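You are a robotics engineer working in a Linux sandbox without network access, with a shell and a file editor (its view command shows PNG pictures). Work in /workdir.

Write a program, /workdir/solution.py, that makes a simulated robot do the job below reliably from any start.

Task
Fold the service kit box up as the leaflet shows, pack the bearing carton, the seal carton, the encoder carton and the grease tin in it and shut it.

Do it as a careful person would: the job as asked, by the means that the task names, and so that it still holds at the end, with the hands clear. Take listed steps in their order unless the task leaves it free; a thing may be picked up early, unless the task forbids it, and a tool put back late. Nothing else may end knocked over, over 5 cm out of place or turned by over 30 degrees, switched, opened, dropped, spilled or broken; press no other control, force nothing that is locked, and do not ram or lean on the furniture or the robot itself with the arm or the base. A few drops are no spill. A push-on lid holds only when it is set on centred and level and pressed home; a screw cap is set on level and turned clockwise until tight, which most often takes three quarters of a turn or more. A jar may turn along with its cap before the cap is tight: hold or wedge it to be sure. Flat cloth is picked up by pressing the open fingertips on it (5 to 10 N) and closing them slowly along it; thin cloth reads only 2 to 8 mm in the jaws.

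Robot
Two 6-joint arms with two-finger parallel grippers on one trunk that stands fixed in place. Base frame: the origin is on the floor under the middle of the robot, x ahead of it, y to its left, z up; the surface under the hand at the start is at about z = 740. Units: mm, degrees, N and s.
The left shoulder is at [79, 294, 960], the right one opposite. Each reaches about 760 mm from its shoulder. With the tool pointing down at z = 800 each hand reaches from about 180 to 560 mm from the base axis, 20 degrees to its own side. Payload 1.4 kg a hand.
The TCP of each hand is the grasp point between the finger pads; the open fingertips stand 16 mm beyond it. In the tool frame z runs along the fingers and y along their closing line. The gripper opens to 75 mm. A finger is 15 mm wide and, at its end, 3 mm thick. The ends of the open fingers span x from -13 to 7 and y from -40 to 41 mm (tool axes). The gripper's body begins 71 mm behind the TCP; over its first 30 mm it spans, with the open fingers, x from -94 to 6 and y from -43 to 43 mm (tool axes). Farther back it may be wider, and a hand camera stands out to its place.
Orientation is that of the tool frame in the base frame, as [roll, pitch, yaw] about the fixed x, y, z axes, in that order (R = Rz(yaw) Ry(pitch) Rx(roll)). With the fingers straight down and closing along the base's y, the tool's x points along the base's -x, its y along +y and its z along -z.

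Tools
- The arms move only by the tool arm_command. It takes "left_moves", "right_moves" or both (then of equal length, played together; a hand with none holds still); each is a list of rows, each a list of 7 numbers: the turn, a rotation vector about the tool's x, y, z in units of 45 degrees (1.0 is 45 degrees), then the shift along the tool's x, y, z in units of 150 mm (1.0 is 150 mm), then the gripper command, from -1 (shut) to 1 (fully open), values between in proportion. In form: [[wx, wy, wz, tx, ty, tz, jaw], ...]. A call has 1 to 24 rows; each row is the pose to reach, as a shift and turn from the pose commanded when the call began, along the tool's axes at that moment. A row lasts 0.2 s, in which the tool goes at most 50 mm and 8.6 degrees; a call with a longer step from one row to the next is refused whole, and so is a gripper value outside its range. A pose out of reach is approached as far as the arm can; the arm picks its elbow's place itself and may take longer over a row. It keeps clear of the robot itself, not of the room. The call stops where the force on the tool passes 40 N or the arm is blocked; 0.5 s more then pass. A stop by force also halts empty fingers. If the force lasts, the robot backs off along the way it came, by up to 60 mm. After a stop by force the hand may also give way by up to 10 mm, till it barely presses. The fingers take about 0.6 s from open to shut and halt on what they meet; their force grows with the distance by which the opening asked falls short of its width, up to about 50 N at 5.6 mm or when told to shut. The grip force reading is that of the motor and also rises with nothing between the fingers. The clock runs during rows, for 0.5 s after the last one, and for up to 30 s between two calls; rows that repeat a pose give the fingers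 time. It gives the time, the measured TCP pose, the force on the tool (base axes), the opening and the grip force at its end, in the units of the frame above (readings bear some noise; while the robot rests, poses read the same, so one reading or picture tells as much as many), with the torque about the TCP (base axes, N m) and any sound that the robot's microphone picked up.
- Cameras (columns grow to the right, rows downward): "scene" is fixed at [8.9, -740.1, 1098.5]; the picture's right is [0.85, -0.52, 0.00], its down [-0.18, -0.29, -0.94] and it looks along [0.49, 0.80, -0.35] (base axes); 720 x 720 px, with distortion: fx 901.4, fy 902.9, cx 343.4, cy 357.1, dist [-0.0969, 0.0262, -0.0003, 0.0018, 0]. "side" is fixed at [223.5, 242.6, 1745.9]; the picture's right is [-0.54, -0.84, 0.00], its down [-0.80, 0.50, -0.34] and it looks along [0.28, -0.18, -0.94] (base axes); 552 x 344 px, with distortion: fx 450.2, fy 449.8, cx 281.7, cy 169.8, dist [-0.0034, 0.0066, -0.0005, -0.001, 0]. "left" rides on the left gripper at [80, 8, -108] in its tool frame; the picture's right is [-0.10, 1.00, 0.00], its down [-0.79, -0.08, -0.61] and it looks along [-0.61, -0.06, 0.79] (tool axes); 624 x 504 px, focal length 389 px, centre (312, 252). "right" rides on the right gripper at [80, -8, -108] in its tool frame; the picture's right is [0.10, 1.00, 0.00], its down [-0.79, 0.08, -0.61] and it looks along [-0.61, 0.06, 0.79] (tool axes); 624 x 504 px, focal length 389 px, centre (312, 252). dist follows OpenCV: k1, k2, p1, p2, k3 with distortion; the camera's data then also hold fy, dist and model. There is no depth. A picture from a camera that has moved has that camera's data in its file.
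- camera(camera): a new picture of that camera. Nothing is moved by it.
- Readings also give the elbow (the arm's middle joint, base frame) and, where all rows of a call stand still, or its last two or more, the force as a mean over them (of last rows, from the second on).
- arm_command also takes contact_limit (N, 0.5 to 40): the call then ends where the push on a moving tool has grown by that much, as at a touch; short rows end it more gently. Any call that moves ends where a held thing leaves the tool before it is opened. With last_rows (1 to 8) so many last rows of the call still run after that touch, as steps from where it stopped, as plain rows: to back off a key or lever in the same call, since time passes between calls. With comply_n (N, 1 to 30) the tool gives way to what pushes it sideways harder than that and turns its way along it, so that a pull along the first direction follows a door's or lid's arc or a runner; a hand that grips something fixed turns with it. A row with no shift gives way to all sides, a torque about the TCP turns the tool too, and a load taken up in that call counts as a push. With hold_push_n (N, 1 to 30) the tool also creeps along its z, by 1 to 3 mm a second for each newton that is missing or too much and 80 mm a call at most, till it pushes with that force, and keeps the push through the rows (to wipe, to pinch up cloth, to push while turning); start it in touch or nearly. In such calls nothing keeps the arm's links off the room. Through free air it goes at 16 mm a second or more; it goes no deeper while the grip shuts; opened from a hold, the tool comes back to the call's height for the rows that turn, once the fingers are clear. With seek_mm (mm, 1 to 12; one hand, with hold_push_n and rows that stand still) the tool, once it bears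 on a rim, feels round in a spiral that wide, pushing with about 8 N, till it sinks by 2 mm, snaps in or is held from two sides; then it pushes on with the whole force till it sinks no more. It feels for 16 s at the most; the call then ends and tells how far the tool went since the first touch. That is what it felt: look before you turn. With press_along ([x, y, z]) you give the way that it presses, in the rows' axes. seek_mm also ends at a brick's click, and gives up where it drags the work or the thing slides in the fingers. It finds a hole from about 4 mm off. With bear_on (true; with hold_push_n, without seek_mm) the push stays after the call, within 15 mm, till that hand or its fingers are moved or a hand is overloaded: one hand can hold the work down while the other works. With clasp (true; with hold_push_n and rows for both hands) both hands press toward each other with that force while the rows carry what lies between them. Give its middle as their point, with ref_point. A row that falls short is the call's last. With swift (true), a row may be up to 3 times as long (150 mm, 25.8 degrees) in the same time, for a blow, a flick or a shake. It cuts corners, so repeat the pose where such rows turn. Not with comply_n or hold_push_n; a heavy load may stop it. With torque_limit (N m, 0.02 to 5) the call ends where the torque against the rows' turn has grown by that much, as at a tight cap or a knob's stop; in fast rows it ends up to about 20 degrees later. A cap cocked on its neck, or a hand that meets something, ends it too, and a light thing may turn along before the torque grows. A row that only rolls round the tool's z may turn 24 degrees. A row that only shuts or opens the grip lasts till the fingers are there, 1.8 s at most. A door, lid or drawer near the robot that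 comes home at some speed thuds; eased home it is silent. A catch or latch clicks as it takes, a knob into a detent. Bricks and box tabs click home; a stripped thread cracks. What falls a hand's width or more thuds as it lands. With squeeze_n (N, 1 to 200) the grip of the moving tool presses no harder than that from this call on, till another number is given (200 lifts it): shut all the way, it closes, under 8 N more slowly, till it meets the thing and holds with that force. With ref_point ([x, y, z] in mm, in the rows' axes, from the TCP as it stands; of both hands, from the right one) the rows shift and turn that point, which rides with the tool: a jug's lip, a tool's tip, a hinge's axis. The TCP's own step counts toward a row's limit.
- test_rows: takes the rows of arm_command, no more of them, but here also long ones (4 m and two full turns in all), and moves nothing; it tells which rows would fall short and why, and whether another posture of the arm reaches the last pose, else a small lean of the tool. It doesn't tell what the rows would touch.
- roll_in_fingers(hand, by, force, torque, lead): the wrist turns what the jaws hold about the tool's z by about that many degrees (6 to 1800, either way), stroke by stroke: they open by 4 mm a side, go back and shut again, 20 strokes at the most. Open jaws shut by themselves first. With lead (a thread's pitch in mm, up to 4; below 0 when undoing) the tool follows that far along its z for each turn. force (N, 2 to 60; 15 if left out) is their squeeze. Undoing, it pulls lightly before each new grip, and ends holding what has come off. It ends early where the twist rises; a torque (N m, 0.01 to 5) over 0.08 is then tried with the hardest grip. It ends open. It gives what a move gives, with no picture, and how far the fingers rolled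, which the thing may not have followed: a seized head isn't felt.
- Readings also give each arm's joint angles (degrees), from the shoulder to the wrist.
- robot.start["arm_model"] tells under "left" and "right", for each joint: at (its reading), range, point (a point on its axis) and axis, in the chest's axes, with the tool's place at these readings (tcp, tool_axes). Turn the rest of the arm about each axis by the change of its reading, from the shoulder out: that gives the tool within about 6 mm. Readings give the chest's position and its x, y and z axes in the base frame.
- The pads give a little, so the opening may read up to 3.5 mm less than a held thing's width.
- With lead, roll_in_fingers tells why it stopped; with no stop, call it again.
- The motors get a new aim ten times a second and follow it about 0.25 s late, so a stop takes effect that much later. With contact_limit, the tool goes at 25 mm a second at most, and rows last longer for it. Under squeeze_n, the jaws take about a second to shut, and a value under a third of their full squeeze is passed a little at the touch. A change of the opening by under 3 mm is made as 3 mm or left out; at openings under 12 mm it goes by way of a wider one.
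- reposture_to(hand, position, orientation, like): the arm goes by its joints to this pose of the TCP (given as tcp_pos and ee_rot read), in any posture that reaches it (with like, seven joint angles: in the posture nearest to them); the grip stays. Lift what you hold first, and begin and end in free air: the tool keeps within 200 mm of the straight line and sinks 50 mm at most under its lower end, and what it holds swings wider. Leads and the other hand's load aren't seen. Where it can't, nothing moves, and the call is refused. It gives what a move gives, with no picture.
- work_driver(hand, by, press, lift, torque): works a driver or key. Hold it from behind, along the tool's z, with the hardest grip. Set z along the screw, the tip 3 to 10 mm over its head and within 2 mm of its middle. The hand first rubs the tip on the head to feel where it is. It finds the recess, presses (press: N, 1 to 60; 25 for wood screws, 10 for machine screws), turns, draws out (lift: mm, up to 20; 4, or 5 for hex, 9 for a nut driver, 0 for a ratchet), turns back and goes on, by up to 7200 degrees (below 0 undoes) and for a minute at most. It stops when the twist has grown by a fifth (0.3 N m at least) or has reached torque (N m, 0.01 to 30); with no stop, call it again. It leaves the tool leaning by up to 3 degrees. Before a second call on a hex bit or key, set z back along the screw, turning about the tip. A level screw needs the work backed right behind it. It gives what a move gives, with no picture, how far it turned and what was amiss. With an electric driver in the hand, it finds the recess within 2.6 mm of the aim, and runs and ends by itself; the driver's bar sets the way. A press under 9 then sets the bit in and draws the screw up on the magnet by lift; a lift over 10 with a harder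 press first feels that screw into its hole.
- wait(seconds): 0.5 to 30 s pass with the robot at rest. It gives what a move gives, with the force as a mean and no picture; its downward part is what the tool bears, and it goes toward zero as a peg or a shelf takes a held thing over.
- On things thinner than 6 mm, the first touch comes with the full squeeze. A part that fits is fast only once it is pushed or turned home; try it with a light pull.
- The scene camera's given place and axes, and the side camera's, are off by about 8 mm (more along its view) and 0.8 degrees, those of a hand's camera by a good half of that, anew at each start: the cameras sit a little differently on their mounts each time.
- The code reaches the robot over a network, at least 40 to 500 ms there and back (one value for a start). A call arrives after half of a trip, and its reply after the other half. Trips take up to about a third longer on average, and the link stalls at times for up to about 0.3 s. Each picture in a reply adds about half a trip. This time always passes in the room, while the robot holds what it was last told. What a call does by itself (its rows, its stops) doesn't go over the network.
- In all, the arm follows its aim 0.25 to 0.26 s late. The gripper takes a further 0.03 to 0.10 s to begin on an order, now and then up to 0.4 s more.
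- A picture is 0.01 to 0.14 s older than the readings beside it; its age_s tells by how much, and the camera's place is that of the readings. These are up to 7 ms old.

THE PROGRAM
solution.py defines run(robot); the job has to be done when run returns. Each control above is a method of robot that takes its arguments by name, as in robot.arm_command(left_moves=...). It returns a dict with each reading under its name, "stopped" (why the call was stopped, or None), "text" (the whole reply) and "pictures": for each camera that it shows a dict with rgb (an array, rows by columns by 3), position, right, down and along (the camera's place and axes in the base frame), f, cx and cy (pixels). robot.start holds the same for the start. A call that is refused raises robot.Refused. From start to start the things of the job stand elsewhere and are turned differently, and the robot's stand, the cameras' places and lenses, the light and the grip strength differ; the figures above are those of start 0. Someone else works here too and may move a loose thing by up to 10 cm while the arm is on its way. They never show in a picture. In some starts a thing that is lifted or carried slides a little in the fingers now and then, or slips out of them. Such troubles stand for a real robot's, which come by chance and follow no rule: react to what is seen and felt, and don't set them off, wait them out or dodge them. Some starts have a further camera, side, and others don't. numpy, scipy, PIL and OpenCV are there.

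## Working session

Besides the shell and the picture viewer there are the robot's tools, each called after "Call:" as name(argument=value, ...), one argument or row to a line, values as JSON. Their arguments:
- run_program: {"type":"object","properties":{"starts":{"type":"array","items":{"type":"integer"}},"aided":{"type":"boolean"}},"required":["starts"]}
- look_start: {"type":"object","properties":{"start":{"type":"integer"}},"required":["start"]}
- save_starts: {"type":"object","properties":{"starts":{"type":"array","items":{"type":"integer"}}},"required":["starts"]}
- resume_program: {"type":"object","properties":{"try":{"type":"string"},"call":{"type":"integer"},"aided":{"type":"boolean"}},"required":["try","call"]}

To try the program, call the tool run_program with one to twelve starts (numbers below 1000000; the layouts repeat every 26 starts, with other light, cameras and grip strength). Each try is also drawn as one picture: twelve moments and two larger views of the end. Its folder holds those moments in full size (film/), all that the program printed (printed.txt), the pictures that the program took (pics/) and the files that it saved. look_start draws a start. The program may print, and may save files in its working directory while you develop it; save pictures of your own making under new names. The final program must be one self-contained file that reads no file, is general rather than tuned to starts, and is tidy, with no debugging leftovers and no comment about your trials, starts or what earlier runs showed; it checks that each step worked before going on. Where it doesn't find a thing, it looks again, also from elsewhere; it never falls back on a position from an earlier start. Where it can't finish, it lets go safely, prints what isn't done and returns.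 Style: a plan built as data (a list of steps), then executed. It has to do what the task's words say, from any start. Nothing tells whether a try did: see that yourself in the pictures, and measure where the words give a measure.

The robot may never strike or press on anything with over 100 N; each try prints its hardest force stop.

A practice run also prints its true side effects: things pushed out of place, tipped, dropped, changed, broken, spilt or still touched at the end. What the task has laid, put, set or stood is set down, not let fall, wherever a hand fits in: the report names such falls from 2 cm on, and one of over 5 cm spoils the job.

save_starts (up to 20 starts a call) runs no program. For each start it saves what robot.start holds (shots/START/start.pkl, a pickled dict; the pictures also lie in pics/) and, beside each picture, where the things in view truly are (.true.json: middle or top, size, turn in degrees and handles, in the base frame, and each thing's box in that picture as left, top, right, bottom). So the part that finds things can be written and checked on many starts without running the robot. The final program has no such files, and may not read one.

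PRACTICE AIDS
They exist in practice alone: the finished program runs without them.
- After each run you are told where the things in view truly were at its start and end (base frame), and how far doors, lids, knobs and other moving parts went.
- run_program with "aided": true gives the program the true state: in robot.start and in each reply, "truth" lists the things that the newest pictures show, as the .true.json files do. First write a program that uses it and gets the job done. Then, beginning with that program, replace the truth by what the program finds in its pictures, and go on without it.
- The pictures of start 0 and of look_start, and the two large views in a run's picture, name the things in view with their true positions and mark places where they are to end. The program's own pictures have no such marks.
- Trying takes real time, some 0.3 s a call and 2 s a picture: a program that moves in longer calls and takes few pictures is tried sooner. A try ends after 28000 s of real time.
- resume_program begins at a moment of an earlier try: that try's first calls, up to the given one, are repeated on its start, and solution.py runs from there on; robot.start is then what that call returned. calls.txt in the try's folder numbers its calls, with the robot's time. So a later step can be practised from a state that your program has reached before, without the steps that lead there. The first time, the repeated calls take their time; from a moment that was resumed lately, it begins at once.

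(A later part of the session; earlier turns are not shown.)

```bash
cd /workdir/dev; cat p7a_slide.py p7b_fold.py
```

```text
# --------------------------------------------------------- sliding the box

HANDLES = {"side+": (-35, 0, 35), "side-": (-35, 0, 35), "wing+": (225,), "wing-": (225,), "flap": (0,)}


def handles(box):
    """The panels that stand up so that the box can be taken by them."""
    return {n: places for n, places in HANDLES.items() if box.angles[n] > 55 and ("side" in n or box.angles["back"] < 5)}


def slide(job, goal):
    """Take the box by a panel that stands up, and slide it to a place or a part of the way."""
    box, walls = job.box, handles(job.box)
    grips = job.plan(hold_ways(box, walls), box, walls) if walls else []
    for share in (1, 0.6, 0.3):
        there = box.toward(goal, share)
        later = lambda w: [carried(g, box, b) for g in w.goals for b in (box.toward(there, 0.5), there)]
        ways = [replace(w, goals=w.goals + later(w), cost=w.cost + 2 * ("side" not in w.detail.name)) for w in grips]
        ways = rank(job.body, ways, list(job.things.values()), job.edge)
        if ways:
            break
    else:
        raise Trouble("the box cannot be slid")
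    way, hand = ways[0], ways[0].hand
    job.note("slide", hand, way.detail.name, way.detail.stance, "%.1f" % way.cost)
    job.rest(other(hand))
    hold(job, way)
    end = wall_grip(way.detail, there, 0, UPRIGHT).shifted(-job.miss(hand, wall_grip(way.detail, job.box, 0, UPRIGHT)))
    job.move(hand, end, step=15, turn=3)
    release(job, hand, end.shifted(job.aim(hand, end, 2.5)))
    box = job.box
    job.belief.expect_place(there, 10)
    job.take_along(box)
    job.look(hand, "scene")


def overhangs(box, edge):
    return min(box.centre[0] - 65, box.outline()[:, 0].mean() - 70) < edge


def crowding(job, box, there):
    """How unwelcome a place for the box is. On its way it may nudge a thing that is to be packed, but not off the table."""
    outlines = np.array([box.toward(there, share).outline() for share in (0, 0.25, 0.5, 0.75, 1)]) * LEVEL + (TABLE + 2) * EZ
    cost = PROHIBITIVE * (overhangs(there, job.edge) or outlines[-1, :, 0].min() < 175)
    for name, thing in job.things.items():
        gaps = thing.gaps(outlines).min(1)
        if not box.holds(thing.centre) and gaps[1:].min() < min(gaps[0] - 1, 8 if name in CELLS else 25):
            touch = box.toward(there, np.argmax(gaps[1:] < 8) / 4)
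            safe = name in CELLS and carried(thing, touch, there, "centre").centre[0] > min(job.edge + 35, thing.centre[0])
            cost += 3 if safe else PROHIBITIVE
    return cost


GOOD_ENOUGH = 4.5


def effort(job, step, box):
    """The chosen ways for a step, and their cost."""
    try:
        ways = step.choose(job, box)
    except Trouble:
        return 2 * PROHIBITIVE, None
    return sum(w.cost for w in ways), ways


def rough_effort(job, step, box, places):
    """A quick estimate of a step's cost with the box at each of the places."""
    workers, helpers = step.workers(job, box), step.helpers(job, box)
    costs = [strain_elsewhere(job.arms[h], workers, box, places, job.edge) for h in HANDS]
    if helpers:
        costs = [c + strain_elsewhere(job.arms[other(h)], helpers, box, places, job.edge) for c, h in zip(costs, HANDS)]
    return np.minimum(*costs)


def better_place(job, steps, present):
    """A place for the box that suits the next step, and if it can be those after it."""
    box = job.box
    if not handles(box):
        return None
    places = np.array(list(product(range(330, 560, 25), range(-160, 161, 40), np.arange(-45, 46, 15) + 180 * round(box.yaw / 180))), float)
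    boxes = [replace(box, centre=p[:2], yaw=p[2]) for p in places]
    extra = np.array([crowding(job, box, b) + box.distance(b) / 250 for b in boxes])
    keep = np.nonzero(extra < PROHIBITIVE)[0]
    rough, later = rough_effort(job, steps[0], box, places[keep]), steps[0].outcome(box)
    keep, rough = keep[rough < PROHIBITIVE], rough[rough < PROHIBITIVE]
    if not len(keep):
        return None
    for step in steps[1:4]:
        extra[keep] += 0.3 * np.minimum(rough_effort(job, step, later, places[keep]), 2 * GOOD_ENOUGH)
        later = step.outcome(later)
    best, lowest, tried = None, np.inf, []
    for k in keep[np.argsort(rough + extra[keep] + job.whim * job.chance.random(len(keep)))]:
        if len(tried) >= (8 if best else 40):
            break
        if all(boxes[k].distance(b) > 45 for b in tried):
            tried.append(boxes[k])
            cost = effort(job, steps[0], boxes[k])[0]
            if cost < min(0.75 * present, PROHIBITIVE) and cost + extra[k] < lowest:
                best, lowest = boxes[k], cost + extra[k]
    return best


def arrange(job, steps, comfort):
    """Ways for the first of the steps. The box is slid to a better place first if they are awkward."""
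    cost, ways = effort(job, steps[0], job.box)
    cost += PROHIBITIVE * overhangs(job.box, job.edge - 25)
    for allowed in np.minimum(comfort + vec(0, 2, 4, 5), PROHIBITIVE):
        there = better_place(job, steps, cost) if cost > allowed else None
        if there is None:
            break
        job.note("awkward", steps[0], "%.1f" % cost, "to", there.centre, there.yaw)
        slide(job, there)
        cost, ways = effort(job, steps[0], job.box)
    if ways is None:
        raise Trouble("it is out of reach")
    job.note("==", steps[0], [(w.hand, getattr(w.detail, "stance", None) or [getattr(d, "stance", d) for d in w.detail or ()], round(float(w.cost), 1)) for w in ways])
    job.make_room(ways[-1])
    return ways


# ------------------------------------------------- the sides, wings and flap

STARTED = 30.0


def flap_of(name):
    """How far a panel's edge is from its crease, and the places along the crease where it can be worked."""
    return {"side": (WALL, (-55, -28, 0, 28, 55)), "wing": (43.8, (205, 228, 250)),
            "flap": (44.4, (-30, 0, 30)), "top": (57.6, (-16, 0, 16))}[name[:4]]


def over_foot(crease, foot, height, roll=0.0):
    return Goal(foot + height * crease.up, crease.axes(roll), OPEN, crease.inner_tip(OPEN))


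class Pinch(Step):
    """The inner finger stands on the parent panel. The outer one is squeezed to the panel's
    edge and takes it up as the hand rolls."""
    comfort = 3.5

    @staticmethod
    def path(crease, inside, begin, turn):
        """As the hand rolls, the inner finger slides to the crease."""
        length, path = flap_of(crease.name)[0], []
        below = min(length * sind(begin), 16)
        for angle in np.linspace(begin, begin + turn, 10):
            foot = crease.point - inside * np.interp(angle - begin, (10, 35), (1, 0.2)) * crease.out + CARD / 2 * crease.up
            span = crease.point + length * crease.ray(angle) - CARD / 2 * crease.ray(angle + 90) - foot
            width = math.sqrt(span @ span - below ** 2)
            roll = math.degrees(math.atan2(span @ crease.up, span @ crease.out) - math.atan2(below, width))
            lift = crease_moment(crease.name, angle - 0.7 * begin) / length * crease.ray(angle + 90)
            force = -24 * crease.up - np.interp(roll, (-2, 10), (2, 6)) * crease.out
            path.append(Goal(foot, crease.axes(roll), 0, crease.inner_tip(width), force, np.cross(span, lift) / 1000))
        return [replace(path[0], moment=np.cross(12 * crease.out, path[0].force) / 1000)] + path[1:]

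    def foothold(self, begin):
        """How far inside the crease the inner finger comes down."""
        length = flap_of(self.name)[0]
        return min(max(11 + begin / 3, 60 - length), OPEN - 9 - length * cosd(begin))

    def workers(self, job, box):
        (length, places), ways = flap_of(self.name), []
        for (hand, crease, cost), turn in product(stances(box, self.name, places), (52, 40)):
            path = [replace(g, jaw=length + 10) for g in self.path(crease, self.foothold(0), 10, turn)]
            goals = [over_foot(crease, path[0].point, h, -2.3) for h in (70, 0)] + path[:3] + path[-1:]
            ways.append(Way(hand, goals, cost + (52 - turn) / 20, (crease, turn)))
        return ways

    def act(self, job, way):
        job.approach(way)
        hand, arm, length, turn = way.hand, job.arms[way.hand], flap_of(self.name)[0], way.detail[1]
        begin, crease = max(job.box.angles[self.name], 0), way.detail[0].on(job.box)
        foot = self.path(crease, self.foothold(begin), begin, turn)[0].point
        shift = job.aim(hand, over_foot(crease, foot, 8 + length * sind(begin), -2.3)) * LEVEL
        stand = over_foot(crease, foot + shift, 0, -2.3)
        both = replace(stand, force=-13 * crease.up, moment=np.cross(25 * crease.out, -13 * crease.up) / 1000)
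        job.land(hand, stand, both)
        job.move(hand, replace(both, jaw=0, offset=crease.inner_tip(length + self.foothold(0) + 1), force=both.force - 2 * crease.out), hold=2, squeeze_n=5)
        job.note("touch", hand, crease)
        if arm.width > length * cosd(begin) + 3:
            path = self.path(crease, arm.width - length * cosd(begin), begin, turn)
            shift = (arm.at(crease.inner_tip(arm.width)) - path[0].point) * LEVEL
            job.move(hand, path[0].shifted(shift), step=12)
            for part in (path[:1], path[1:]):
                if not job.body.move(hand, *(g.shifted(shift) for g in part), turn=6, step=30, squeeze_n=18):
                    break
                job.note("roll", hand, crease)
        foot = arm.at(crease.inner_tip(arm.width))
        job.move(hand, replace(over_foot(crease, foot, 0, 15), force=-5 * crease.up), *(over_foot(crease, foot, h) for h in (8, 70)))
        job.look(hand, folds={self.name: (begin - 5, 80)})


@dataclass
class Fold(Step):
    """The inner finger stands on the parent panel. The jaws close on a panel that has been started, first on its
    edge and then on its outer face, so that their opening sets its angle. It is taken as far as `end`."""
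    end: float = 135.0
    comfort = 1.4

    def path(self, crease, inside, begin):
        length, foot, path = flap_of(crease.name)[0], crease.point - inside * crease.out + CARD / 2 * crease.up, []
        for angle in np.linspace(begin, self.end if inside > 40 else min(self.end, 135), 9):
            roll = np.interp(angle, (begin, max(begin + 35, 110), 150, 172), (0, 38, 38, 30))
            line, face = crease.ray(roll), crease.ray(angle - 90)
            width = ((crease.point - foot) @ face + CARD / 2) / (line @ face) + 1.5 * sind(roll)
            if angle - roll < 90:
                width = (crease.point + length * crease.ray(angle) + CARD / 2 * face - foot) @ line
            width, (weight, pull) = min(width, OPEN), (20, 2) if angle < 115 else (16, 5)
            path.append(Goal(foot, crease.axes(roll), width - 1.5, crease.inner_tip(width), -weight * crease.up - pull * crease.out))
        return path

    def reach_in(self, angle):
        """How far inside the crease the inner finger can stand while the outer one clears the panel's edge."""
        return min(OPEN - 8 - flap_of(self.name)[0] * cosd(angle), 48)

    def workers(self, job, box):
        ways, begin = [], max(box.angles[self.name], 35)
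        for hand, crease, cost in stances(box, self.name, flap_of(self.name)[1]):
            path = self.path(crease, self.reach_in(begin), begin)
            ways.append(Way(hand, [over_foot(crease, path[0].point, 70), path[0], path[3], path[5], path[-1]], cost, crease))
        return ways

    def act(self, job, way):
        job.approach(way)
        hand, begin, crease = way.hand, job.box.angles[self.name], way.detail.on(job.box)
        wide, foot = (self.path(crease, self.reach_in(angle), begin)[0].point for angle in (max(begin - 25, 0), begin))
        shift = job.aim(hand, over_foot(crease, wide, flap_of(self.name)[0] * sind(begin) + 8)) * LEVEL
        job.move(hand, over_foot(crease, wide + shift, 12), step=15)
        stand = over_foot(crease, foot + shift, 0)
        job.land(hand, stand, replace(stand, force=-10 * crease.up))
        landed = job.arms[hand].at(stand.offset)
        path = self.path(crease, (crease.point - landed) @ crease.out, begin)
        path, back = [g.shifted(crease.axis * ((landed - g.point) @ crease.axis)) for g in path], []
        job.note("stand", hand, crease)
        for part in (path[:1], path[1:3], path[3:5], path[5:7], path[7:8], path[8:], path[8:]):
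            if not job.body.move(hand, *part, step=20, turn=4, squeeze_n=30):
                break
            job.note("at w%.1f" % part[-1].jaw, hand, crease)
            back = [replace(part[0], force=0.75 * part[0].force)] + back[:2]
        job.move(hand, *back, replace(over_foot(crease, path[0].point, 0), force=-4 * crease.up),
                 *(over_foot(crease, path[0].point + 6 * crease.out, height) for height in (10, 75)))
        job.look(hand, folds={self.name: (begin - 5, 110)})


class Press(Step):
    """The shut fingers push a standing side far over, so that it stays upright. The other hand holds the box down."""

    def goal(self, crease, rest, angle):
        """From where its ears meet the flat walls, a side resists more and more."""
        moment = crease_moment(self.name, angle) * np.clip((angle - rest) / 55, 0, 1) + 22 * max(angle - 136, 0)
        lever, off, normal = np.interp(angle, (90, 130), (38, 43)), 4.5 + 14 * sind(max(100 - angle, 0)), crease.ray(angle + 90)
        return Goal(crease.point + lever * crease.ray(angle) - off * normal, crease.axes(-6), 0, tip_point(crease.lean), moment / lever * normal)

    def done(self, job):
        """The rolled wall can pull the rest."""
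        return job.box.angles[self.name] > self.least - 2 * self.tries

    def beside(self, crease, rest):
        return self.goal(crease, rest, rest).shifted(12 * crease.out)

    def creases(self):
        return {self.name: (60, 100), tuple(family(self.name)[1:]): (-35, 0)}

    def workers(self, job, box):
        ways, rest = [], box.angles[self.name]
        for hand, crease, cost in stances(box, self.name, flap_of(self.name)[1]):
            beside = self.beside(crease, rest)
            ways.append(Way(hand, [beside.shifted(45 * EZ), beside, *(self.goal(crease, rest, a) for a in (100, 130, 155))], cost, crease))
        return ways

    def helpers(self, job, box):
        inward = -Crease(box, self.name, 0).out
        far = np.sign(inward @ box.axes[:, 0])
        return pin_ways(box, [(far * u, v, 16) for u in (0, 45) for v in (-97, -40, 40, 110)], 8 * inward)

    def mismatch(self, worker, helper):
        return ((helper.detail[1] - worker.detail.stance[0]) / 90) ** 2

    def act(self, job, worker, helper):
        hand, down = worker.hand, pin(job, helper)
        job.approach(worker)
        rest, crease = job.box.angles[self.name], worker.detail.on(job.box)
        end, beside = overfold(self.angle) + (rest > 76) * min(self.angle - rest, 6), self.beside(crease, rest)
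        shift = job.aim(hand, beside)
        for angle in (*np.arange(rest + 10, end - 5, 12), end, end):
            shift = shift + 0.7 * np.clip(braced(job, hand, [self.goal(crease, rest, angle)], shift, down, step=15), -15, 15)
            job.note("%.0f" % angle, hand, crease)
        eased = self.goal(crease, rest, 115).slack()
        job.follow({hand: [self.goal(crease, rest, 130), eased, eased.shifted(45 * EZ)], helper.hand: [down]}, step=20)
        job.look(hand, folds=self.creases())
        unpin(job, helper.hand, down)


# ----------------------------------------------------------------- the ears

class Twist(Step):
    """Pinch an ear and twist it in, while the other hand holds the box down."""

    def goal(self, box, grip, angle, jaw):
        """The fingers come down along the crease and lie on both faces of the ear."""
        camera, lean = grip
        crease = Crease(box, self.name, 119 * np.sign(PANELS[self.name].outline[0, 0]))
        down, ray = -np.sign(crease.axis[2]) * crease.axis, crease.ray(angle)
        axes = np.column_stack([camera * ray, camera * np.cross(down, ray), down]) @ rot(EY, -lean)
        return Goal(crease.point + 40 * ray, axes, jaw)

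    def creases(self):
        return {self.name: (-15, 115), PANELS[self.name].parent: (70, 98)}

    def spoilt(self, job):
        return self.progress(job) < self.least - self.tries - 2 and job.box.angles["back"] < 8 and self.name not in job.belief.fast

    def sweep(self, box, ahead):
        """Where the twist begins and ends. The jaws may come down `ahead` of the ear, which their closing then turns."""
        rest = box.angles[self.name]
        return rest + ahead, overfold(self.angle) + (rest > 45) * min((self.angle - rest) / 2, 10)

    def workers(self, job, box):
        ways = []
        for ahead, camera, lean in product((0, 25)[:1 + (box.angles[self.name] < 45)], (1, -1), (-30, -15, 0, 15, 30)):
            begin, end = self.sweep(box, ahead)
            turns = (begin, 45 + ahead), (max(begin, 45), 3), (self.angle, 26), (110, 3), (end, 3)
            goals = [self.goal(box, (camera, lean), *turn) for turn in turns]
            goals = [goals[0].shifted(65 * EZ), *goals, goals[2].shifted(65 * EZ)]
            ways += [Way(hand, goals, ahead / 60 + abs(lean) / 60, ((camera, lean), ahead)) for hand in HANDS]
        return ways

    def helpers(self, job, box):
        return pin_ways(box, [(u, v, 14) for u in (-45, 0, 45) for v in ((30, 110, 160) if "front" in self.name else (-30, -97, 230))])

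    def mismatch(self, worker, helper):
        return np.linalg.norm(helper.goals[-1].point - worker.goals[3].point) / 300

    def act(self, job, worker, helper):
        hand, (grip, ahead), down = worker.hand, worker.detail, pin(job, helper)
        job.approach(worker)
        (begin, end), eased = self.sweep(job.box, ahead), self.angle + 18
        at = partial(self.goal, job.box, grip)
        astride = at(begin, 45 + ahead)
        shift = job.aim(hand, astride.shifted(34 * EZ))
        job.move(hand, astride.shifted(shift), step=15)
        job.move(hand, astride.shifted(shift, jaw=0), hold=3, squeeze_n=30)
        job.note("  pinched", job.arms[hand].width)
        job.move(hand, *[at(angle, 0) for angle in np.linspace(begin, end, int(end - begin) // 8 + 1)], turn=8.4, hold=12)
        job.note("  twisted", job.arms[hand].width, job.arms[hand].load.round(), job.spy.angles())
        job.move(hand, *[at(angle, 0) for angle in np.linspace(end, eased, 7)], turn=8.4)
        job.move(hand, at(eased, 26), at(eased, 26), at(self.angle, 26), at(self.angle, 26).shifted(65 * EZ))
        job.look(hand, folds=self.creases())
        unpin(job, helper.hand, down)
```

```bash
cd /workdir/dev; cat p3_box.py p5_belief.py
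```

```text
# ---------------------------------------------------------- the box's shape
# Box frame: origin in the middle of the floor, u across, v toward the lid.

TABLE, CARD = 740.0, 3.0
HALF_U, HALF_V, WALL = 91.5, 81.6, 53.0
EAR_V, ROLL_V, LID_V, FLAP_V, WING_U = 78.2, 141.5, 134.6, 287.4, 87.0


@dataclass
class Panel:
    parent: str
    pivot: np.ndarray
    axis: np.ndarray
    outline: np.ndarray


def make_panels():
    def panel(parent, pivot, axis, outline):
        points = np.array([(*p, 0) for p in outline], float)
        if np.cross(points, np.roll(points, -1, 0))[:, 2].sum() < 0:
            points = points[::-1]
        return Panel(parent, vec(*pivot, 0), np.asarray(axis, float), points)

    def both_halves(half):
        return half + [(-u, v) for u, v in reversed(half)]

    panels = {
        "floor": panel("", (0, 0), EX, both_halves([(HALF_U, -HALF_V), (HALF_U, HALF_V)])),
        "front": panel("floor", (0, -HALF_V), -EX, both_halves([(HALF_U, -HALF_V), (HALF_U, -LID_V)])),
        "top": panel("front", (0, -LID_V), -EX, both_halves([(89, -LID_V), (89, -ROLL_V)])),
        "inner": panel("top", (0, -ROLL_V), -EX, both_halves(
            [(89, -ROLL_V), (86.5, -192.2), (68, -192.2), (66, -195), (36, -195), (34, -192.2)])),
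        "back": panel("floor", (0, HALF_V), EX, both_halves([(HALF_U, HALF_V), (HALF_U, LID_V)])),
        "lid": panel("back", (0, LID_V), EX, both_halves([(WING_U, LID_V), (WING_U, FLAP_V)])),
        "flap": panel("lid", (0, FLAP_V), EX, both_halves([(82, FLAP_V), (70, 331.8)])),
    }
    ear = [(94, EAR_V), (142.6, EAR_V), (142.6, 118.7), (132.6, 139), (94, 139)]
    wing = [(WING_U, 140.5), (102.5, 148), (119, 167.2), (130.8, 192), (130.8, 264.5), (WING_U, 282)]
    for s, mark in ((1, "+"), (-1, "-")):
        side = [(HALF_U, -EAR_V), (HALF_U + WALL, -EAR_V), (HALF_U + WALL, EAR_V), (HALF_U, EAR_V)]
        panels["side" + mark] = panel("floor", (s * HALF_U, 0), -s * EY, [(s * u, v) for u, v in side])
        panels["wing" + mark] = panel("lid", (s * WING_U, 0), -s * EY, [(s * u, v) for u, v in wing])
        for t, end in ((-1, "front"), (1, "back")):
            panels[f"{end} ear{mark}"] = panel("side" + mark, (0, t * EAR_V), t * EX, [(s * u, t * v) for u, v in ear])
    return panels


PANELS = make_panels()


def edge_samples(spacing=5.0):
    """Points along the panels' edges: panel index, place, direction."""
    rows = []
    for k, p in enumerate(PANELS.values()):
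        for a, b in zip(p.outline, np.roll(p.outline, -1, 0)):
            count = int(np.linalg.norm(b - a) / spacing)
            rows += [(k, a + (b - a) * (i + 0.5) / count, unit(b - a)) for i in range(count)]
    return [np.array(column) for column in zip(*rows)]


def blank_map():
    """The panel that each cell of the flat blank belongs to, four cells to the millimetre."""
    cells = np.full((2800, 2800), 255, np.uint8)
    for k, p in enumerate(PANELS.values()):
        cv2.fillPoly(cells, [(4 * p.outline[:, 1::-1] + 1400).round().astype(np.int32)], k)
    return cells


EDGE_PANEL, EDGE_PLACE, EDGE_ALONG = edge_samples()
BLANK_MAP = blank_map()


@dataclass
class Box:
    """Where the box lies and how far each crease is folded."""
    centre: np.ndarray
    yaw: float
    angles: dict = field(default_factory=lambda: dict.fromkeys(PANELS, 0.0))

    @property
    def axes(self):
        return rot(EZ, self.yaw)

    def at(self, u, v, height=0.0):
        """A place given from the floor's upper face."""
        return vec(*self.centre, TABLE + CARD) + self.axes @ vec(u, v, height)

    def folded(self, angles):
        return replace(self, angles={**self.angles, **angles})

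    def toward(self, other, share):
        return replace(self, centre=self.centre + (other.centre - self.centre) * share, yaw=self.yaw + (other.yaw - self.yaw) * share)

    def distance(self, other):
        """About how far its ends have to go."""
        return np.linalg.norm(other.centre - self.centre) + 3 * abs(wrap(other.yaw - self.yaw))

    def holds(self, point):
        return bool((np.abs((point - self.at(0, 0)) @ self.axes)[:2] < (HALF_U - 12, HALF_V - 12)).all())

    def outline(self):
        """Points along the edges of all panels."""
        return np.concatenate([EDGE_PLACE[EDGE_PANEL == k][::3] @ r.T + t for k, (r, t) in enumerate(list(self.frames().values())[1:])])

    def frames(self):
        out = {"": (self.axes, vec(*self.centre, TABLE + CARD / 2))}
        for name, p in PANELS.items():
            (r, t), own = out[p.parent], rot(p.axis, self.angles[name])
            out[name] = r @ own, t + r @ (p.pivot - own @ p.pivot)
        return out

    def on(self, name, u, v, height=0.0):
        """Where a point of the flat blank has gone with its panel."""
        r, t = self.frames()[name]
        return r @ vec(u, v, height) + t

    def solids(self):
        """The corners of each panel, given from the box's foot."""
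        frames = replace(self, centre=np.zeros(2), yaw=0.0).frames()
        return [(1, (np.vstack([p.outline - CARD / 2 * EZ, p.outline + CARD / 2 * EZ]) @ frames[n][0].T + frames[n][1] - TABLE * EZ))
                for n, p in PANELS.items()]

    def first_hit(self, origin, rays):
        """After how many of its lengths each ray meets the card."""
        nearest = np.full(rays.shape[:-1], np.inf)
        for k, (r, t) in enumerate(list(self.frames().values())[1:]):
            start, ahead = (origin - t) @ r, rays @ r
            for level in (-CARD / 2, CARD / 2):
                far = (level - start[2]) / (ahead[..., 2] + 1e-9)
                cell = np.clip(4 * (start[:2] + far[..., None] * ahead[..., :2]) + 1400.5, 0, 2799).astype(int)
                nearest = np.where((BLANK_MAP[cell[..., 0], cell[..., 1]] == k) & (far > 0), np.minimum(nearest, far), nearest)
        return nearest


# ------------------------------------------------------------------ belief
# One Kalman filter holds the errors of the arms and cameras, the box's place and its folds.

BLOCK = {"left": np.s_[0:18], "right": np.s_[18:36], "scene": np.s_[36:42], "side": np.s_[42:48],
         "blur": np.s_[48:54], "place": np.s_[54:57], "folds": np.s_[57:57 + len(PANELS)]}
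FOLD = {name: 57 + k for k, name in enumerate(PANELS)}
ARM_DOUBT = vec(1, 1.5, 1.5, 2.5, 2.5, 2, 6, 6, 5, 0.7, 0.9, 0.4, 3.5, 3.5, 4.5, 0.4, 0.4, 0.4)
CAMERA_DOUBT = vec(6, 6, 9, 0.6, 0.6, 0.6)
PICTURE_DOUBT = vec(0.3, 0.3, 0.3, 0.1, 0.1, 0.1)
DRIFT = vec(0.05, 0.08, 0.08, 0.15, 0.15, 0.1)  # what the error model leaves out, for 30 degrees that a joint has gone
FINGER_APEX = np.array([[4.1, -39.5, TIP], [4.1, 39.5, TIP]])


def carried_by():
    """For each pair of panels, whether the first turns with the second's crease."""
    names = list(PANELS)
    table = np.zeros((len(names), len(names)))
    for k, name in enumerate(names):
        while name != "floor":
            table[k, names.index(name)] = 1
            name = PANELS[name].parent
    return table


CARRIED_BY = carried_by()


def family(*names):
    """Panels and all that hang on them."""
    return [n for n, row in zip(PANELS, CARRIED_BY) if row[np.isin(list(PANELS), names)].any()]


def named(folds):
    """The creases in a table of ranges. Those that share a key are folded alike."""
    return [str(name) for key in folds for name in np.ravel(key)]


def edges_of(names):
    return np.isin(list(PANELS), names)[EDGE_PANEL]


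class Belief:
    def __init__(self, body):
        self.body, self.casts, self.mounts, self.seen_at, self.fast = body, {}, {}, {}, ()
        self.x = np.zeros(BLOCK["folds"].stop)
        self.cov = np.diag(np.r_[ARM_DOUBT, ARM_DOUBT, CAMERA_DOUBT, CAMERA_DOUBT, PICTURE_DOUBT,
                                 30, 30, 10, np.full(len(PANELS), 0.2)] ** 2)
        for h, arm in body.arms.items():
            c = Camera.of(body.robot.start["pictures"][h])
            self.mounts[h] = arm.read_axes.T @ (c.position - arm.read_tcp), arm.read_axes.T @ c.axes
            self.seen_at[h] = arm.q

    @property
    def box(self):
        return self.box_of(self.x)

    @staticmethod
    def box_of(x):
        return Box(x[54:56].copy(), x[56], dict(zip(PANELS, x[BLOCK["folds"]])))

    def assume(self, index, value, doubt):
        self.x[index] = value
        self.cov[index, :] = self.cov[:, index] = 0
        index = np.arange(len(self.x))[index]
        self.cov[index, index] = np.square(doubt)

    def expect_place(self, box, doubt):
        self.assume(BLOCK["place"], (*box.centre, box.yaw), (doubt, doubt, doubt / 3))

    def loosen(self, index, doubt):
        index = np.arange(len(self.x))[index]
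        self.cov[index, index] += np.square(doubt)

    def view(self, name, picture=None):
        view = View(name, picture or self.body.picture(name), self.casts)
        if name in HANDS:
            place, axes = self.mounts[name]
            tool = view.given.axes @ axes.T
            view.q = inverse(name, view.given.position - tool @ place, tool)
            way = np.sqrt(np.abs(view.q - self.seen_at[name]) / 30)
            self.loosen(BLOCK[name], np.r_[way * DRIFT, np.zeros(12)])
            self.seen_at[name] = view.q
            if self.body.arms[name].width > OPEN - 1:
                self.learn_mount(view)
        view.camera = self.camera(view, self.x)
        return view

    def camera(self, view, x):
        error, camera = x[BLOCK[view.name]], view.given
        if view.name in HANDS:
            (tcp, tool), (place, axes) = true_pose(view.name, view.q, error), self.mounts[view.name]
            camera = replace(camera, position=tcp + tool @ place, axes=tool @ axes)
        return camera.moved(error[-6:])

    def learn_mount(self, view):
        """Place a hand's camera by where it sees the open fingertips."""
        place, axes = self.mounts[view.name]
        camera = replace(view.given, position=place, axes=axes)
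        found = fingertips(view, camera.project(FINGER_APEX))
        if found is None:
            return
        mount = np.arange(len(self.x))[BLOCK[view.name]][-6:]
        tips = lambda change: camera.moved(change).project(FINGER_APEX).ravel()
        slope = np.zeros((4, len(self.x)))
        slope[:, mount] = np.transpose([tips(self.x[mount] + e) - tips(self.x[mount]) for e in np.eye(6)])
        gain = self.cov @ slope.T @ np.linalg.inv(slope @ self.cov @ slope.T + 1.5 ** 2 * np.eye(4))
        self.x = self.x + gain @ (found.ravel() - tips(self.x[mount]))
        self.cov = self.cov - gain @ slope @ self.cov

    def slopes(self, view, x, panels, places, normals):
        """Pixels of points on the box, and how they move along their normals with the state."""
        box, steady = self.box_of(x), self.camera(view, x)
        camera, points = steady.moved(x[BLOCK["blur"]]), placed(box, panels, places)
        pixels = camera.project(points)
        local = np.column_stack([normals * camera.focal, -(normals * (pixels - camera.centre)).sum(1)])
        pull = local @ camera.axes.T / np.maximum(camera.depth(points), 10)[:, None]
        about = lambda centre: np.radians(np.cross(points - centre, pull))
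        by_camera = -np.hstack([pull, about(camera.position)])
        slope = np.zeros((len(points), len(x)))
        for k in range(len(x))[BLOCK[view.name]]:
            other = self.camera(view, x + 0.01 * (np.arange(len(x)) == k))
            slope[:, k] = by_camera @ np.r_[other.position - steady.position, turn_of(other.axes @ steady.axes.T)] / 0.01
        slope[:, BLOCK["blur"]] = np.hstack([by_camera[:, :3] @ camera.axes, by_camera[:, 3:] @ camera.axes])
        slope[:, BLOCK["place"]] = np.column_stack([pull[:, :2], about(box.at(0, 0))[:, 2]])
        for k, (name, (r, t)) in enumerate(list(box.frames().items())[1:]):
            slope[:, FOLD[name]] = about(r @ PANELS[name].pivot + t) @ r @ PANELS[name].axis * CARRIED_BY[panels, k]
        return pixels, slope

    def fit(self, view, reaches=(24, 16, 10, 6, 4, 3), without=(), seeming=None):
        """Draw the model onto a picture's edges, beginning where the box seems to lie if that is given."""
        self.assume(BLOCK["blur"], 0, PICTURE_DOUBT)
        prior, x = np.linalg.inv(self.cov), self.x.copy()
        information, chosen = prior, ~edges_of(without)
        for reach in (8,) * bool(seeming) + reaches:
            view.camera = self.camera(view, x).moved(x[BLOCK["blur"]])
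            panels, places, found, normals = outline(view, seeming) if seeming else match_outline(view, self.box_of(x), reach, chosen)
            if len(found) < 8:
                break
            for _ in range(2):
                pixels, slope = self.slopes(view, x, panels, places, normals)
                miss, scale = ((pixels - found) * normals).sum(1), max(0.7, reach / 4)
                weight = 1 / (scale ** 2 + (0 * miss if seeming else miss ** 2)) / 4
                information = prior + slope.T @ (slope * weight[:, None])
                x = x - np.linalg.solve(information, slope.T @ (weight * miss) + prior @ (x - self.x))
            seeming = None
        self.x, self.cov = x, np.linalg.inv(information)
        view.camera = self.camera(view, x).moved(x[BLOCK["blur"]])

    def seeming_place(self, views, span, turn):
        """Where in the neighbourhood of its last place the box's shape fits the card in the pictures best."""
        box, sights = self.box, [(view, view.evidence("card")) for view in views]
        for span, turn, cell, step in ((span, turn, 5, 4), (15, 4, 2, 1)):
            centre, yaw, _ = locate(sights, box.solids(), box.centre, box.yaw + np.arange(-turn, turn + 1, step), span, cell)
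            box = replace(box, centre=centre, yaw=yaw)
        return box

    def refresh(self, views):
        for view in views:
            view.camera = self.camera(view, self.x)
        for hand, arm in self.body.arms.items():
            arm.error = self.x[BLOCK[hand]][:12].copy()

    def misfit(self, views):
        """The share of the model's outline that the pictures speak against."""
        right, wrong = np.sum([agreement(view, self.box) for view in views], 0)
        return wrong / (right + wrong + 15)

    def search(self, views, places, span, turn):
        """Find the box anew around one of several places. Returns the misfit."""
        x, cov, results = self.x, self.cov, []
        for place in places:
            self.x, self.cov = x.copy(), cov.copy()
            self.expect_place(place, 25)
            self.refresh(views)
            self.expect_place(self.seeming_place(views, span, turn), 25)
            for view in views:
                self.refresh([view])
                self.fit(view, (16, 10, 6, 4, 3), seeming=self.seeming_place([view], 110, 8))
            self.refresh(views)
            results.append((self.misfit(views), self.x, self.cov))
        misfit, self.x, self.cov = min(results, key=lambda result: result[0])
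        self.refresh(views)
        return misfit

    def scan(self, views, folds):
        """Try each crease's angles through its range, and take those that explain the pictures best. Unseen, it stays as it was."""
        names, counts = named(folds), [np.size(key) for key in folds]
        trials = [np.repeat(t, counts) for t in product(*(np.arange(low, high + 1.0, 2.5 * len(folds)) for low, high in folds.values()))]
        boxes = [self.box.folded(dict(zip(names, trial))) for trial in trials]
        changes = np.abs(trials - self.x[[FOLD[name] for name in names]]).sum(1)
        best = trials[np.argmax(sum(likeness(view, boxes, edges_of(family(*names))) for view in views) - 0.05 * changes)]
        self.assume([FOLD[name] for name in names], best, 2.0 * len(folds))

    def recheck(self, views, names):
        """See whether any of the creases has been unfolded."""
        for name in names:
            angles = self.box.angles[name] - np.r_[0, np.arange(30, self.box.angles[name] + 12, 10)]
            scores = sum(likeness(view, [self.box.folded({name: a}) for a in angles], edges_of(family(name))) for view in views)
            if scores.max() > scores[0] + 40:
                self.assume([FOLD[name]], angles[scores.argmax()], 6.0)

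    def follow(self, views, folds, moved):
        """Bring the belief up to date with new pictures. Returns the misfit."""
        self.loosen(BLOCK["place"], (moved, moved, moved / 3))
        self.loosen(BLOCK["folds"], 0.3 * (self.x[BLOCK["folds"]] > 5) * ~np.isin(list(PANELS), self.fast))
        if folds:
            for view in views:
                self.fit(view, without=family(*named(folds)))
            self.refresh(views)
            self.scan(views, folds)
        for view in views:
            self.fit(view, (8, 5, 3) if folds else (24, 16, 10, 6, 4, 3))
        self.refresh(views)
        return self.misfit(views)
```

```bash
cd /workdir/dev; cat p4_see.py p6_plan.py
```

```text
# ------------------------------------------------------------------ vision

@dataclass
class Camera:
    position: np.ndarray
    axes: np.ndarray  # columns: right, down, along
    focal: np.ndarray
    centre: np.ndarray
    distortion: np.ndarray

    @classmethod
    def of(cls, picture):
        u, _, v = np.linalg.svd(np.column_stack([picture[k] for k in ("right", "down", "along")]))
        return cls(np.array(picture["position"], float), u @ v, vec(picture["f"], picture.get("fy", picture["f"])),
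                   vec(picture["cx"], picture["cy"]), np.array(picture.get("dist", np.zeros(5)), float))

    def moved(self, change):
        """Shifted and turned along its own axes."""
        return replace(self, position=self.position + self.axes @ change[:3], axes=self.axes @ turned_by(change[3:]))

    def depth(self, points):
        return (points - self.position) @ self.axes[:, 2]

    def project(self, points):
        p = (points - self.position) @ self.axes
        return np.where(p[..., 2:] > 20, p[..., :2] / np.maximum(p[..., 2:], 20) * self.focal + self.centre, -1000)

    def rays(self, pixels):
        return np.concatenate([(pixels - self.centre) / self.focal, np.ones_like(pixels[..., :1])], -1) @ self.axes.T

    def shadow(self, points):
        """Where points stand in front of the table top."""
        drop = np.maximum(self.position[2] - points[:, 2:], 20)
        return (self.position + (points - self.position) * (self.position[2] - TABLE) / drop)[:, :2]


TINTS = {"card": (0.43, 0.12), "table": (-0.35, 0.04), "grey": (0.04, 0.02), "bearing carton": (-0.85, -0.2),
         "seal carton": (0.9, -0.8), "encoder carton": (-0.15, 0.95), "grease tin": (0.95, 0.65)}


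def tints(rgb):
    """Red against blue, and green against both: neither depends on the brightness."""
    r, g, b = np.log(rgb + 8).transpose(2, 0, 1)
    return np.dstack([r - b, 2 * g - r - b])


def colour_cast(tint):
    """The camera's cast, and the share of the given tints that bears it out."""
    casts = np.arange(-0.33, 0.33, 0.01)[:, None]
    card, table, grey = (np.abs(tint[:, 0] - TINTS[kind][0] - casts) < 0.04 for kind in ("card", "table", "grey"))
    k = (card.mean(1) ** 0.25 + table.mean(1) ** 0.25 + 0.5 * grey.mean(1) ** 0.25).argmax()
    offsets = np.vstack([tint[card[k]] - TINTS["card"], tint[table[k]] - TINTS["table"], np.zeros(2)])
    return np.median(offsets, 0), min(card[k].mean(), table[k].mean())


class View:
    """A picture freed of distortion. Its warmth is 1 on card, -1 on the table and 0 on grey."""

    def __init__(self, name, picture, casts):
        self.name, self.given = name, Camera.of(picture)
        rgb, c = np.ascontiguousarray(picture["rgb"]), self.given
        if c.distortion.any():
            rgb = cv2.undistort(rgb, np.array([[c.focal[0], 0, c.centre[0]], [0, c.focal[1], c.centre[1]], [0, 0, 1]]), c.distortion)
        rgb = cv2.GaussianBlur(rgb.astype(np.float32), (0, 0), 0.7)
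        tint = tints(rgb)
        self.size, self.camera = vec(rgb.shape[1], rgb.shape[0]), c
        middle = c.project(corners(range(340, 600, 4), range(-420, 421, 4), [TABLE]))
        probes = tint[::3, ::3].reshape(-1, 2) if name in HANDS else tint[tuple(middle[self.shows(middle)].T[::-1].astype(int))]
        casts[name] = max(casts.get(name, (0, -1)), colour_cast(probes), key=lambda cast: cast[1])
        tint = tint - casts[name][0]
        nearest = np.argmin([np.square(tint - t).sum(2) for t in TINTS.values()], 0)
        self.kinds = {kind: nearest == k for k, kind in enumerate(TINTS)}
        self.light = np.log(rgb.mean(2) + 8)
        self.bright = self.light > np.median(np.r_[self.light[self.kinds["table"]], 4.5]) + 0.35
        self.warmth = (tint[..., 0] - TINTS["grey"][0]) / (TINTS["card"][0] - TINTS["grey"][0])

    def evidence(self, kind):
        """1 where a kind of thing is seen, -1 where it is seen not to be, and 0 where it may be hidden."""
        return self.kinds[kind] * 1.0 - self.kinds["table"]

    def sample(self, image, pixels):
        flat, image = pixels.reshape(1, -1, 2).astype(np.float32), image.astype(np.float32)
        parts = [cv2.remap(image, flat[:, k:k + 30000], None, cv2.INTER_LINEAR)[0] for k in range(0, flat.shape[1], 30000)]
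        return np.concatenate([np.zeros(0, np.float32)] + parts).reshape(pixels.shape[:-1])

    def shows(self, pixels, margin=3):
        return ((pixels > margin) & (pixels < self.size - 1 - margin)).all(-1)

    def from_above(self, image, xs, ys):
        """An image laid on the table top."""
        return self.sample(image, self.camera.project(np.stack(np.meshgrid(xs, ys, TABLE, indexing="ij"), -1)[:, :, 0]))


def locate(sights, solids, centre, yaws, span, cell):
    """The place and yaw at which a shape covers the most evidence, and the share of it that the best sight bears out.
    A sight is a view and its evidence. A solid is a weight and the corners of a convex part, given from the shape's foot."""
    shadows = [[[view.camera.shadow(corners @ rot(EZ, yaw).T + vec(*centre, TABLE)) - centre for _, corners in solids]
                for yaw in yaws] for view, _ in sights]
    totals, shares, slack = 0, 0, int(span / cell)
    for (view, evidence), outlines in zip(sights, shadows):
        half = int(min(max(np.abs(o).max() for parts in outlines for o in parts), 500) / cell) + 1
        steps = cell * np.arange(-half - slack, half + slack + 1)
        ground, scores = view.from_above(evidence, centre[0] + steps, centre[1] + steps), []
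        for parts in outlines:
            shape = np.zeros((2 * half + 1,) * 2, np.float32)
            for (weight, _), outline in zip(solids, parts):
                corners = (8 * (outline[:, ::-1] / cell + half)).round().astype(np.int32)
                cv2.fillConvexPoly(shape, cv2.convexHull(corners), weight, shift=3)
            scores.append(cv2.matchTemplate(ground, shape, cv2.TM_CCORR) / np.abs(shape).sum())
        totals, shares = totals + np.array(scores), np.maximum(shares, scores)
    off = np.hypot(*np.mgrid[-slack:slack + 1, -slack:slack + 1]) * cell
    k, i, j = np.unravel_index((totals - 2e-5 * off).argmax(), totals.shape)
    return centre + cell * (vec(i, j) - slack), yaws[k], shares[k, i, j]


def placed(box, panels, places):
    frames = box.frames()
    r, t = (np.array([frames[n][k] for n in PANELS]) for k in (0, 1))
    return apply(r[panels], places) + t[panels]


def edge_lines(view, box, chosen=np.s_[:]):
    """Points on the corners of the panels' edges that lie in a picture: panel, place on the blank,
    pixel, the normal there that points away from the panel, and how many pixels a millimetre of the edge takes."""
    panels, along = np.tile(EDGE_PANEL[chosen], 2), np.tile(EDGE_ALONG[chosen], (2, 1))
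    lift = np.repeat([EZ, -EZ], len(panels) // 2, axis=0) * CARD / 2
    places = np.tile(EDGE_PLACE[chosen], (2, 1)) + lift
    pixel, ahead, inner = (view.camera.project(placed(box, panels, p))
                           for p in (places, places + along, places - 0.3 * lift - 0.5 * np.cross(along, EZ)))
    scale = np.maximum(np.linalg.norm(ahead - pixel, axis=1), 1e-6)
    normal = (ahead - pixel)[:, ::-1] * (1, -1) / scale[:, None]
    normal *= np.sign(((pixel - inner) * normal).sum(1))[:, None]
    keep = view.shows(pixel)
    return panels[keep], places[keep], pixel[keep], normal[keep], scale[keep]


def outline(view, box, chosen=np.s_[:]):
    """Those of the edge points beyond which no more of the box is seen."""
    panels, places, pixel, normal, _ = edge_lines(view, box, chosen)
    beyond = view.camera.rays(pixel + vec(1.2, 3, 5)[:, None, None] * normal)
    keep = np.isinf(box.first_hit(view.camera.position, beyond)).all(0)
    return panels[keep], places[keep], pixel[keep], normal[keep]


def match_outline(view, box, reach, chosen):
    """Pair points of the model's outline with the nearest step from card to table colour."""
    panels, places, pixel, normal = outline(view, box, chosen)
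    steps = np.arange(-reach - 3, reach + 3.1, 0.5)
    lines = pixel[:, None] + steps[:, None] * normal[:, None]
    warmth = view.sample(view.warmth, lines)
    inside, outside = warmth[:, :-12], warmth[:, 12:]
    drop = (warmth[:, 4:-8] - warmth[:, 8:-4]) * (inside > 0.4) * (outside < -0.5) * view.shows(lines[:, 6:-6])
    best = (drop * (1 - 0.5 * np.abs(steps[6:-6]) / reach)).argmax(1)
    rows = np.arange(len(best))
    keep = drop[rows, best] > 0.45
    near = np.clip(best[:, None] + np.arange(-3, 4), 0, drop.shape[1] - 1)
    weight = np.maximum(drop[rows[:, None], near], 1e-6) ** 2
    found = pixel + normal * ((steps[6:-6][near] * weight).sum(1) / weight.sum(1))[:, None]
    return panels[keep], places[keep], found[keep], normal[keep]


def agreement(view, box):
    """How many points of the model's outline have card inside and table outside, and how many have the same on both sides."""
    _, _, pixel, normal = outline(view, box)
    inside, outside = (view.sample(view.evidence("card"), pixel + d * normal) for d in (-3.5, 3.5))
    return int((inside - outside > 1.5).sum()), int((inside * outside > 0.5).sum())


def likeness(view, boxes, chosen):
    """How well each of several boxes, which differ in the chosen edges, explains a picture:
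    its outline is to hold card and no table, and where it shows an edge the picture is to have one."""
    camera, lines = view.camera, [edge_lines(view, box, chosen) for box in boxes]
    pixels = np.concatenate([pixel for _, _, pixel, _, _ in lines])
    if len(pixels) < 20:
        return np.zeros(len(boxes))
    low, high, card = pixels.min(0) - 3, pixels.max(0) + 3, view.evidence("card")
    grid = low + (high - low) * (np.arange(3000)[:, None] * (0.7548777, 0.5698403) % 1)
    rays, worth, scores = camera.rays(grid), view.sample(card, grid) * np.prod(high - low) / len(grid) / 60, []
    for box, (panels, places, pixel, normal, scale) in zip(boxes, lines):
        across = pixel[:, None] + np.arange(-4, 4.1)[:, None] * normal[:, None]
        patch = across + np.linspace(-2.5, 2.5, 6)[:, None, None, None] * (normal[:, ::-1] * (1, -1) * scale[:, None])[:, None]
        light, warmth = (view.sample(image, patch).mean(0) for image in (view.light, view.warmth))
        contrast = (np.abs(light[:, 4:8] - light[:, 1:5]) + 0.15 * np.abs(warmth[:, 4:8] - warmth[:, 1:5])).max(1)
        shown = box.first_hit(camera.position, placed(box, panels, places) - camera.position) > 0.99
        shown &= np.abs(view.sample(card, across[:, ::8])).min(1) > 0.5
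        edges = np.clip(contrast / 0.07 - 1, -1, 1.5) * shown * np.minimum(scale, 3) / 3
        scores.append(edges.sum() + worth[np.isfinite(box.first_hit(camera.position, rays))].sum())
    return np.array(scores)


def fingertips(view, expected):
    """The tips of the open fingers, where they stand out against card or table."""
    found = []
    for x, y in expected.astype(int):
        window = np.s_[y - 36:y + 70, x - 40:x + 40]
        finger = (np.abs(view.warmth[window]) < 0.55).astype(np.uint8)
        finger = cv2.morphologyEx(finger, cv2.MORPH_OPEN, np.ones((5, 5)))
        labels = cv2.connectedComponents(finger)[1]
        finger = labels == np.bincount(labels[-1], weights=finger[-1]).argmax()
        widths = finger.sum(1)
        top = (widths > 0).argmax()
        if 3 < top < 68 and 10 <= widths[top + 8] <= 21 and 22 <= widths[top + 24] <= 38:
            found.append(vec(x - 40 + np.nonzero(finger[top:top + 4])[1].mean(), y - 36 + top))
    return np.array(found) if len(found) == 2 else None


# ---------------------------------------------------------------- planning

@dataclass
class Block:
    """Something in the room that the arms keep clear of."""
    centre: np.ndarray
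    axes: np.ndarray
    half: np.ndarray

    def gaps(self, points):
        beyond = np.maximum(np.abs((points - self.centre) @ self.axes) - self.half, 0)
        return np.sqrt((beyond * beyond).sum(-1))


def panel_blocks(box, without=()):
    blocks = []
    for name, (r, t) in list(box.frames().items())[1:]:
        low, high = PANELS[name].outline.min(0), PANELS[name].outline.max(0)
        if name not in without:
            blocks.append(Block(r @ (low + high) / 2 + t, r, (high - low + CARD * EZ) / 2))
    return blocks


@dataclass
class Way:
    """One way for a hand to do its part: the poses it passes, and how unwelcome the way is."""
    hand: str
    goals: list
    cost: float = 0.0
    detail: object = None
    balls: np.ndarray = None


def unease(gap, scale=8.0):
    """Small where there is room to spare, and prohibitive where there is none."""
    return np.exp(-np.maximum(gap, 0) / scale) * 3 + (gap < 0) * (10 - gap)


PROHIBITIVE = 10.0
REST = {"left": vec(5, 8, 88, 80, 0, 0), "right": vec(-5, 8, 88, 80, 0, 0)}


def other(hand):
    return HANDS[1 - HANDS.index(hand)]


def self_unease(told):
    return unease(trunk_gap(told) - 6) + unease(ball_gaps(told, told, HAND, UPPER) - 10)


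def room_unease(points, blocks, part=BEYOND_TIPS):
    points, radii = points[..., part, :], BULK[part]
    gaps = points[..., 2] - TABLE
    for block in blocks:
        gaps = np.minimum(gaps, block.gaps(points))
    return unease((gaps - radii).min(-1) - 2, 5.0)


def brink_unease(goals, edge):
    """For how near to the table's edge a fingertip comes that is to bear on the table."""
    tips = np.array([goals.tcp + TIP * goals.axes[..., 2] + (side * goals.jaw)[..., None] * goals.axes[..., 1] for side in (-0.5, 0.5)])
    return unease(np.where(tips[..., 2] < TABLE + 11, tips[..., 0] - edge - 2, 100).min((0, -1)), 7.0)


def strain(arm, goals):
    """How near the joints come to their ends, the arm to being blocked and the wrist to giving way, over a row of goals."""
    slack, turns, give = arm.demands(goals)
    room = np.minimum(joint_room(slack + turns), joint_room(slack)).min(-1)
    overload = np.maximum(np.radians(np.abs(turns)) * JOINT_STIFFNESS - WRIST_TORQUE, 0)[..., 3:].max((-1, -2))
    return unease(room - 3, 6.0) + unease(1.22 * MOST_GIVE - give.max(-1), 20.0) + overload, slack + turns


def stacked(ways):
    return Goal.stack([Goal.stack(w.goals) for w in ways])


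def rank(body, ways, blocks, edge, most=300):
    """The ways that are in reach and clear of everything, the best first."""
    ranked = []
    for hand in HANDS:
        own = [w for w in ways if w.hand == hand]
        if not own:
            continue
        goals = stacked(own)
        cost, told = strain(body.arms[hand], goals)
        cost += [w.cost for w in own] + brink_unease(goals, edge)
        keep = np.array([k for k in np.argsort(cost)[:2 * most] if cost[k] < PROHIBITIVE], int)
        if len(keep):
            points = [balls(hand, q[keep], goals.jaw[keep]) for q in (told, inverse(hand, goals.tcp, goals.axes))]
            cost = cost[keep] + self_unease(points[0]).max(1) + room_unease(points[1], blocks).max(1)
            ranked += [replace(own[k], cost=c, balls=np.concatenate([p, q]))
                       for k, c, p, q in zip(keep, cost, *points) if c < PROHIBITIVE]
    return sorted(ranked, key=lambda w: w.cost)[:most]


def strain_elsewhere(arm, ways, box, places, edge):
    """The least strain on an arm if the box, and its ways with it, lay at each of the places (x, y, yaw)."""
    own = [w for w in ways if w.hand == arm.name]
    own = own[::len(own) // 60 | 1]
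    goals, costs = stacked(own), []
    for part in np.array_split(places, len(places) // 60 + 1):
        turn = rot(EZ, part[:, 2] - box.yaw)[:, None, None]
        point = apply(turn, goals.point - vec(*box.centre, 0)) + (part * (1, 1, 0))[:, None, None]
        moved = Goal(point, turn @ goals.axes, goals.jaw, goals.offset, apply(turn, goals.force), apply(turn, goals.moment))
        costs.append((strain(arm, moved)[0] + [w.cost for w in own] + brink_unease(moved, edge)).min(1))
    return np.concatenate(costs)


def best_pair(workers, helpers, extra):
    """The two ways, one for each hand, that go together best."""
    best, lowest = None, np.inf
    for worker in workers:
        costs = np.array([worker.cost + w.cost + extra(worker, w) if w.hand != worker.hand else np.inf for w in helpers])
        able = np.nonzero(costs < min(lowest, PROHIBITIVE))[0]
        if len(able):
            theirs = np.array([helpers[k].balls for k in able])
            gaps = np.min([ball_gaps(own, theirs, OUTERMOST, OUTERMOST) for own in worker.balls], (0, 2))
            costs = costs[able] + unease(gaps - 10, 12.0)
            if costs.min() < min(lowest, PROHIBITIVE):
                helper, lowest = helpers[able[costs.argmin()]], costs.min()
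                best = replace(worker, cost=lowest - helper.cost), helper
    if best is None:
        raise Trouble("the two hands do not both get there")
    return best


def route(body, hand, end, jaw, blocks):
    """Joint angles to pass on a clear way to `end`, or None."""
    arm, idle = body.arms[hand], body.arms[other(hand)]
    start, chance = inverse(hand, *arm.commanded), np.random.default_rng(0)
    still = balls(idle.name, np.array([idle.q, inverse(idle.name, *idle.commanded)]), vec(idle.jaw, idle.jaw))

    def trouble(q):
        told, true = balls(hand, q, jaw), balls(hand, q + arm.error[:6], jaw) + arm.error[6:9]
        crowding = unease(ball_gaps(told[..., None, :, :], still, OUTERMOST, OUTERMOST).min(-1) - 12)
        return self_unease(told) + crowding + room_unease(true, blocks, np.s_[:])

    def excess(q):
        """Only near its ends may the way be as tight as they are."""
        allowed = 1.5
        for tight, pose in zip(trouble(np.array([start, end])), (start, end)):
            near = np.linalg.norm(forward(hand, q)[0] - forward(hand, pose)[0], axis=-1) < 25
            allowed = np.maximum(allowed, (tight + 0.5) * near)
        return trouble(q) - allowed

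    raised = lambda q, by: q + by * vec(0, -1, 0.1, 0.9, 0, 0)
    tries = [[(start, end)], [(raised(start, a), raised(end, b)) for a, b in product((6, 12, 20, 30), repeat=2)]]
    for spread in (8, 12, 25, 40):
        tries.append([tuple(raised(q, 14) + chance.normal(0, spread, 6) * (0.7, 0.5, 0.6, 0.8, 0.7, 1) for q in (start, end))
                      for _ in range(30)])
    for vias in tries:
        corners = np.clip([(start, *via, end) for via in vias], JOINT_LOW + 1, JOINT_HIGH - 1)
        worst = excess(np.linspace(corners[:, :-1], corners[:, 1:], 12, axis=2)).max((1, 2))
        length = np.abs(np.diff(corners, axis=1)).max(2).sum(1)
        for k in np.argsort(worst + length / 60):
            if worst[k] <= 0 and excess(np.linspace(corners[k, :-1], corners[k, 1:], 60, axis=1)).max() <= 0.3:
                return [q for q, before in zip(corners[k, 1:], corners[k]) if np.abs(q - before).max() > 0.1] or [end]
    return None
```

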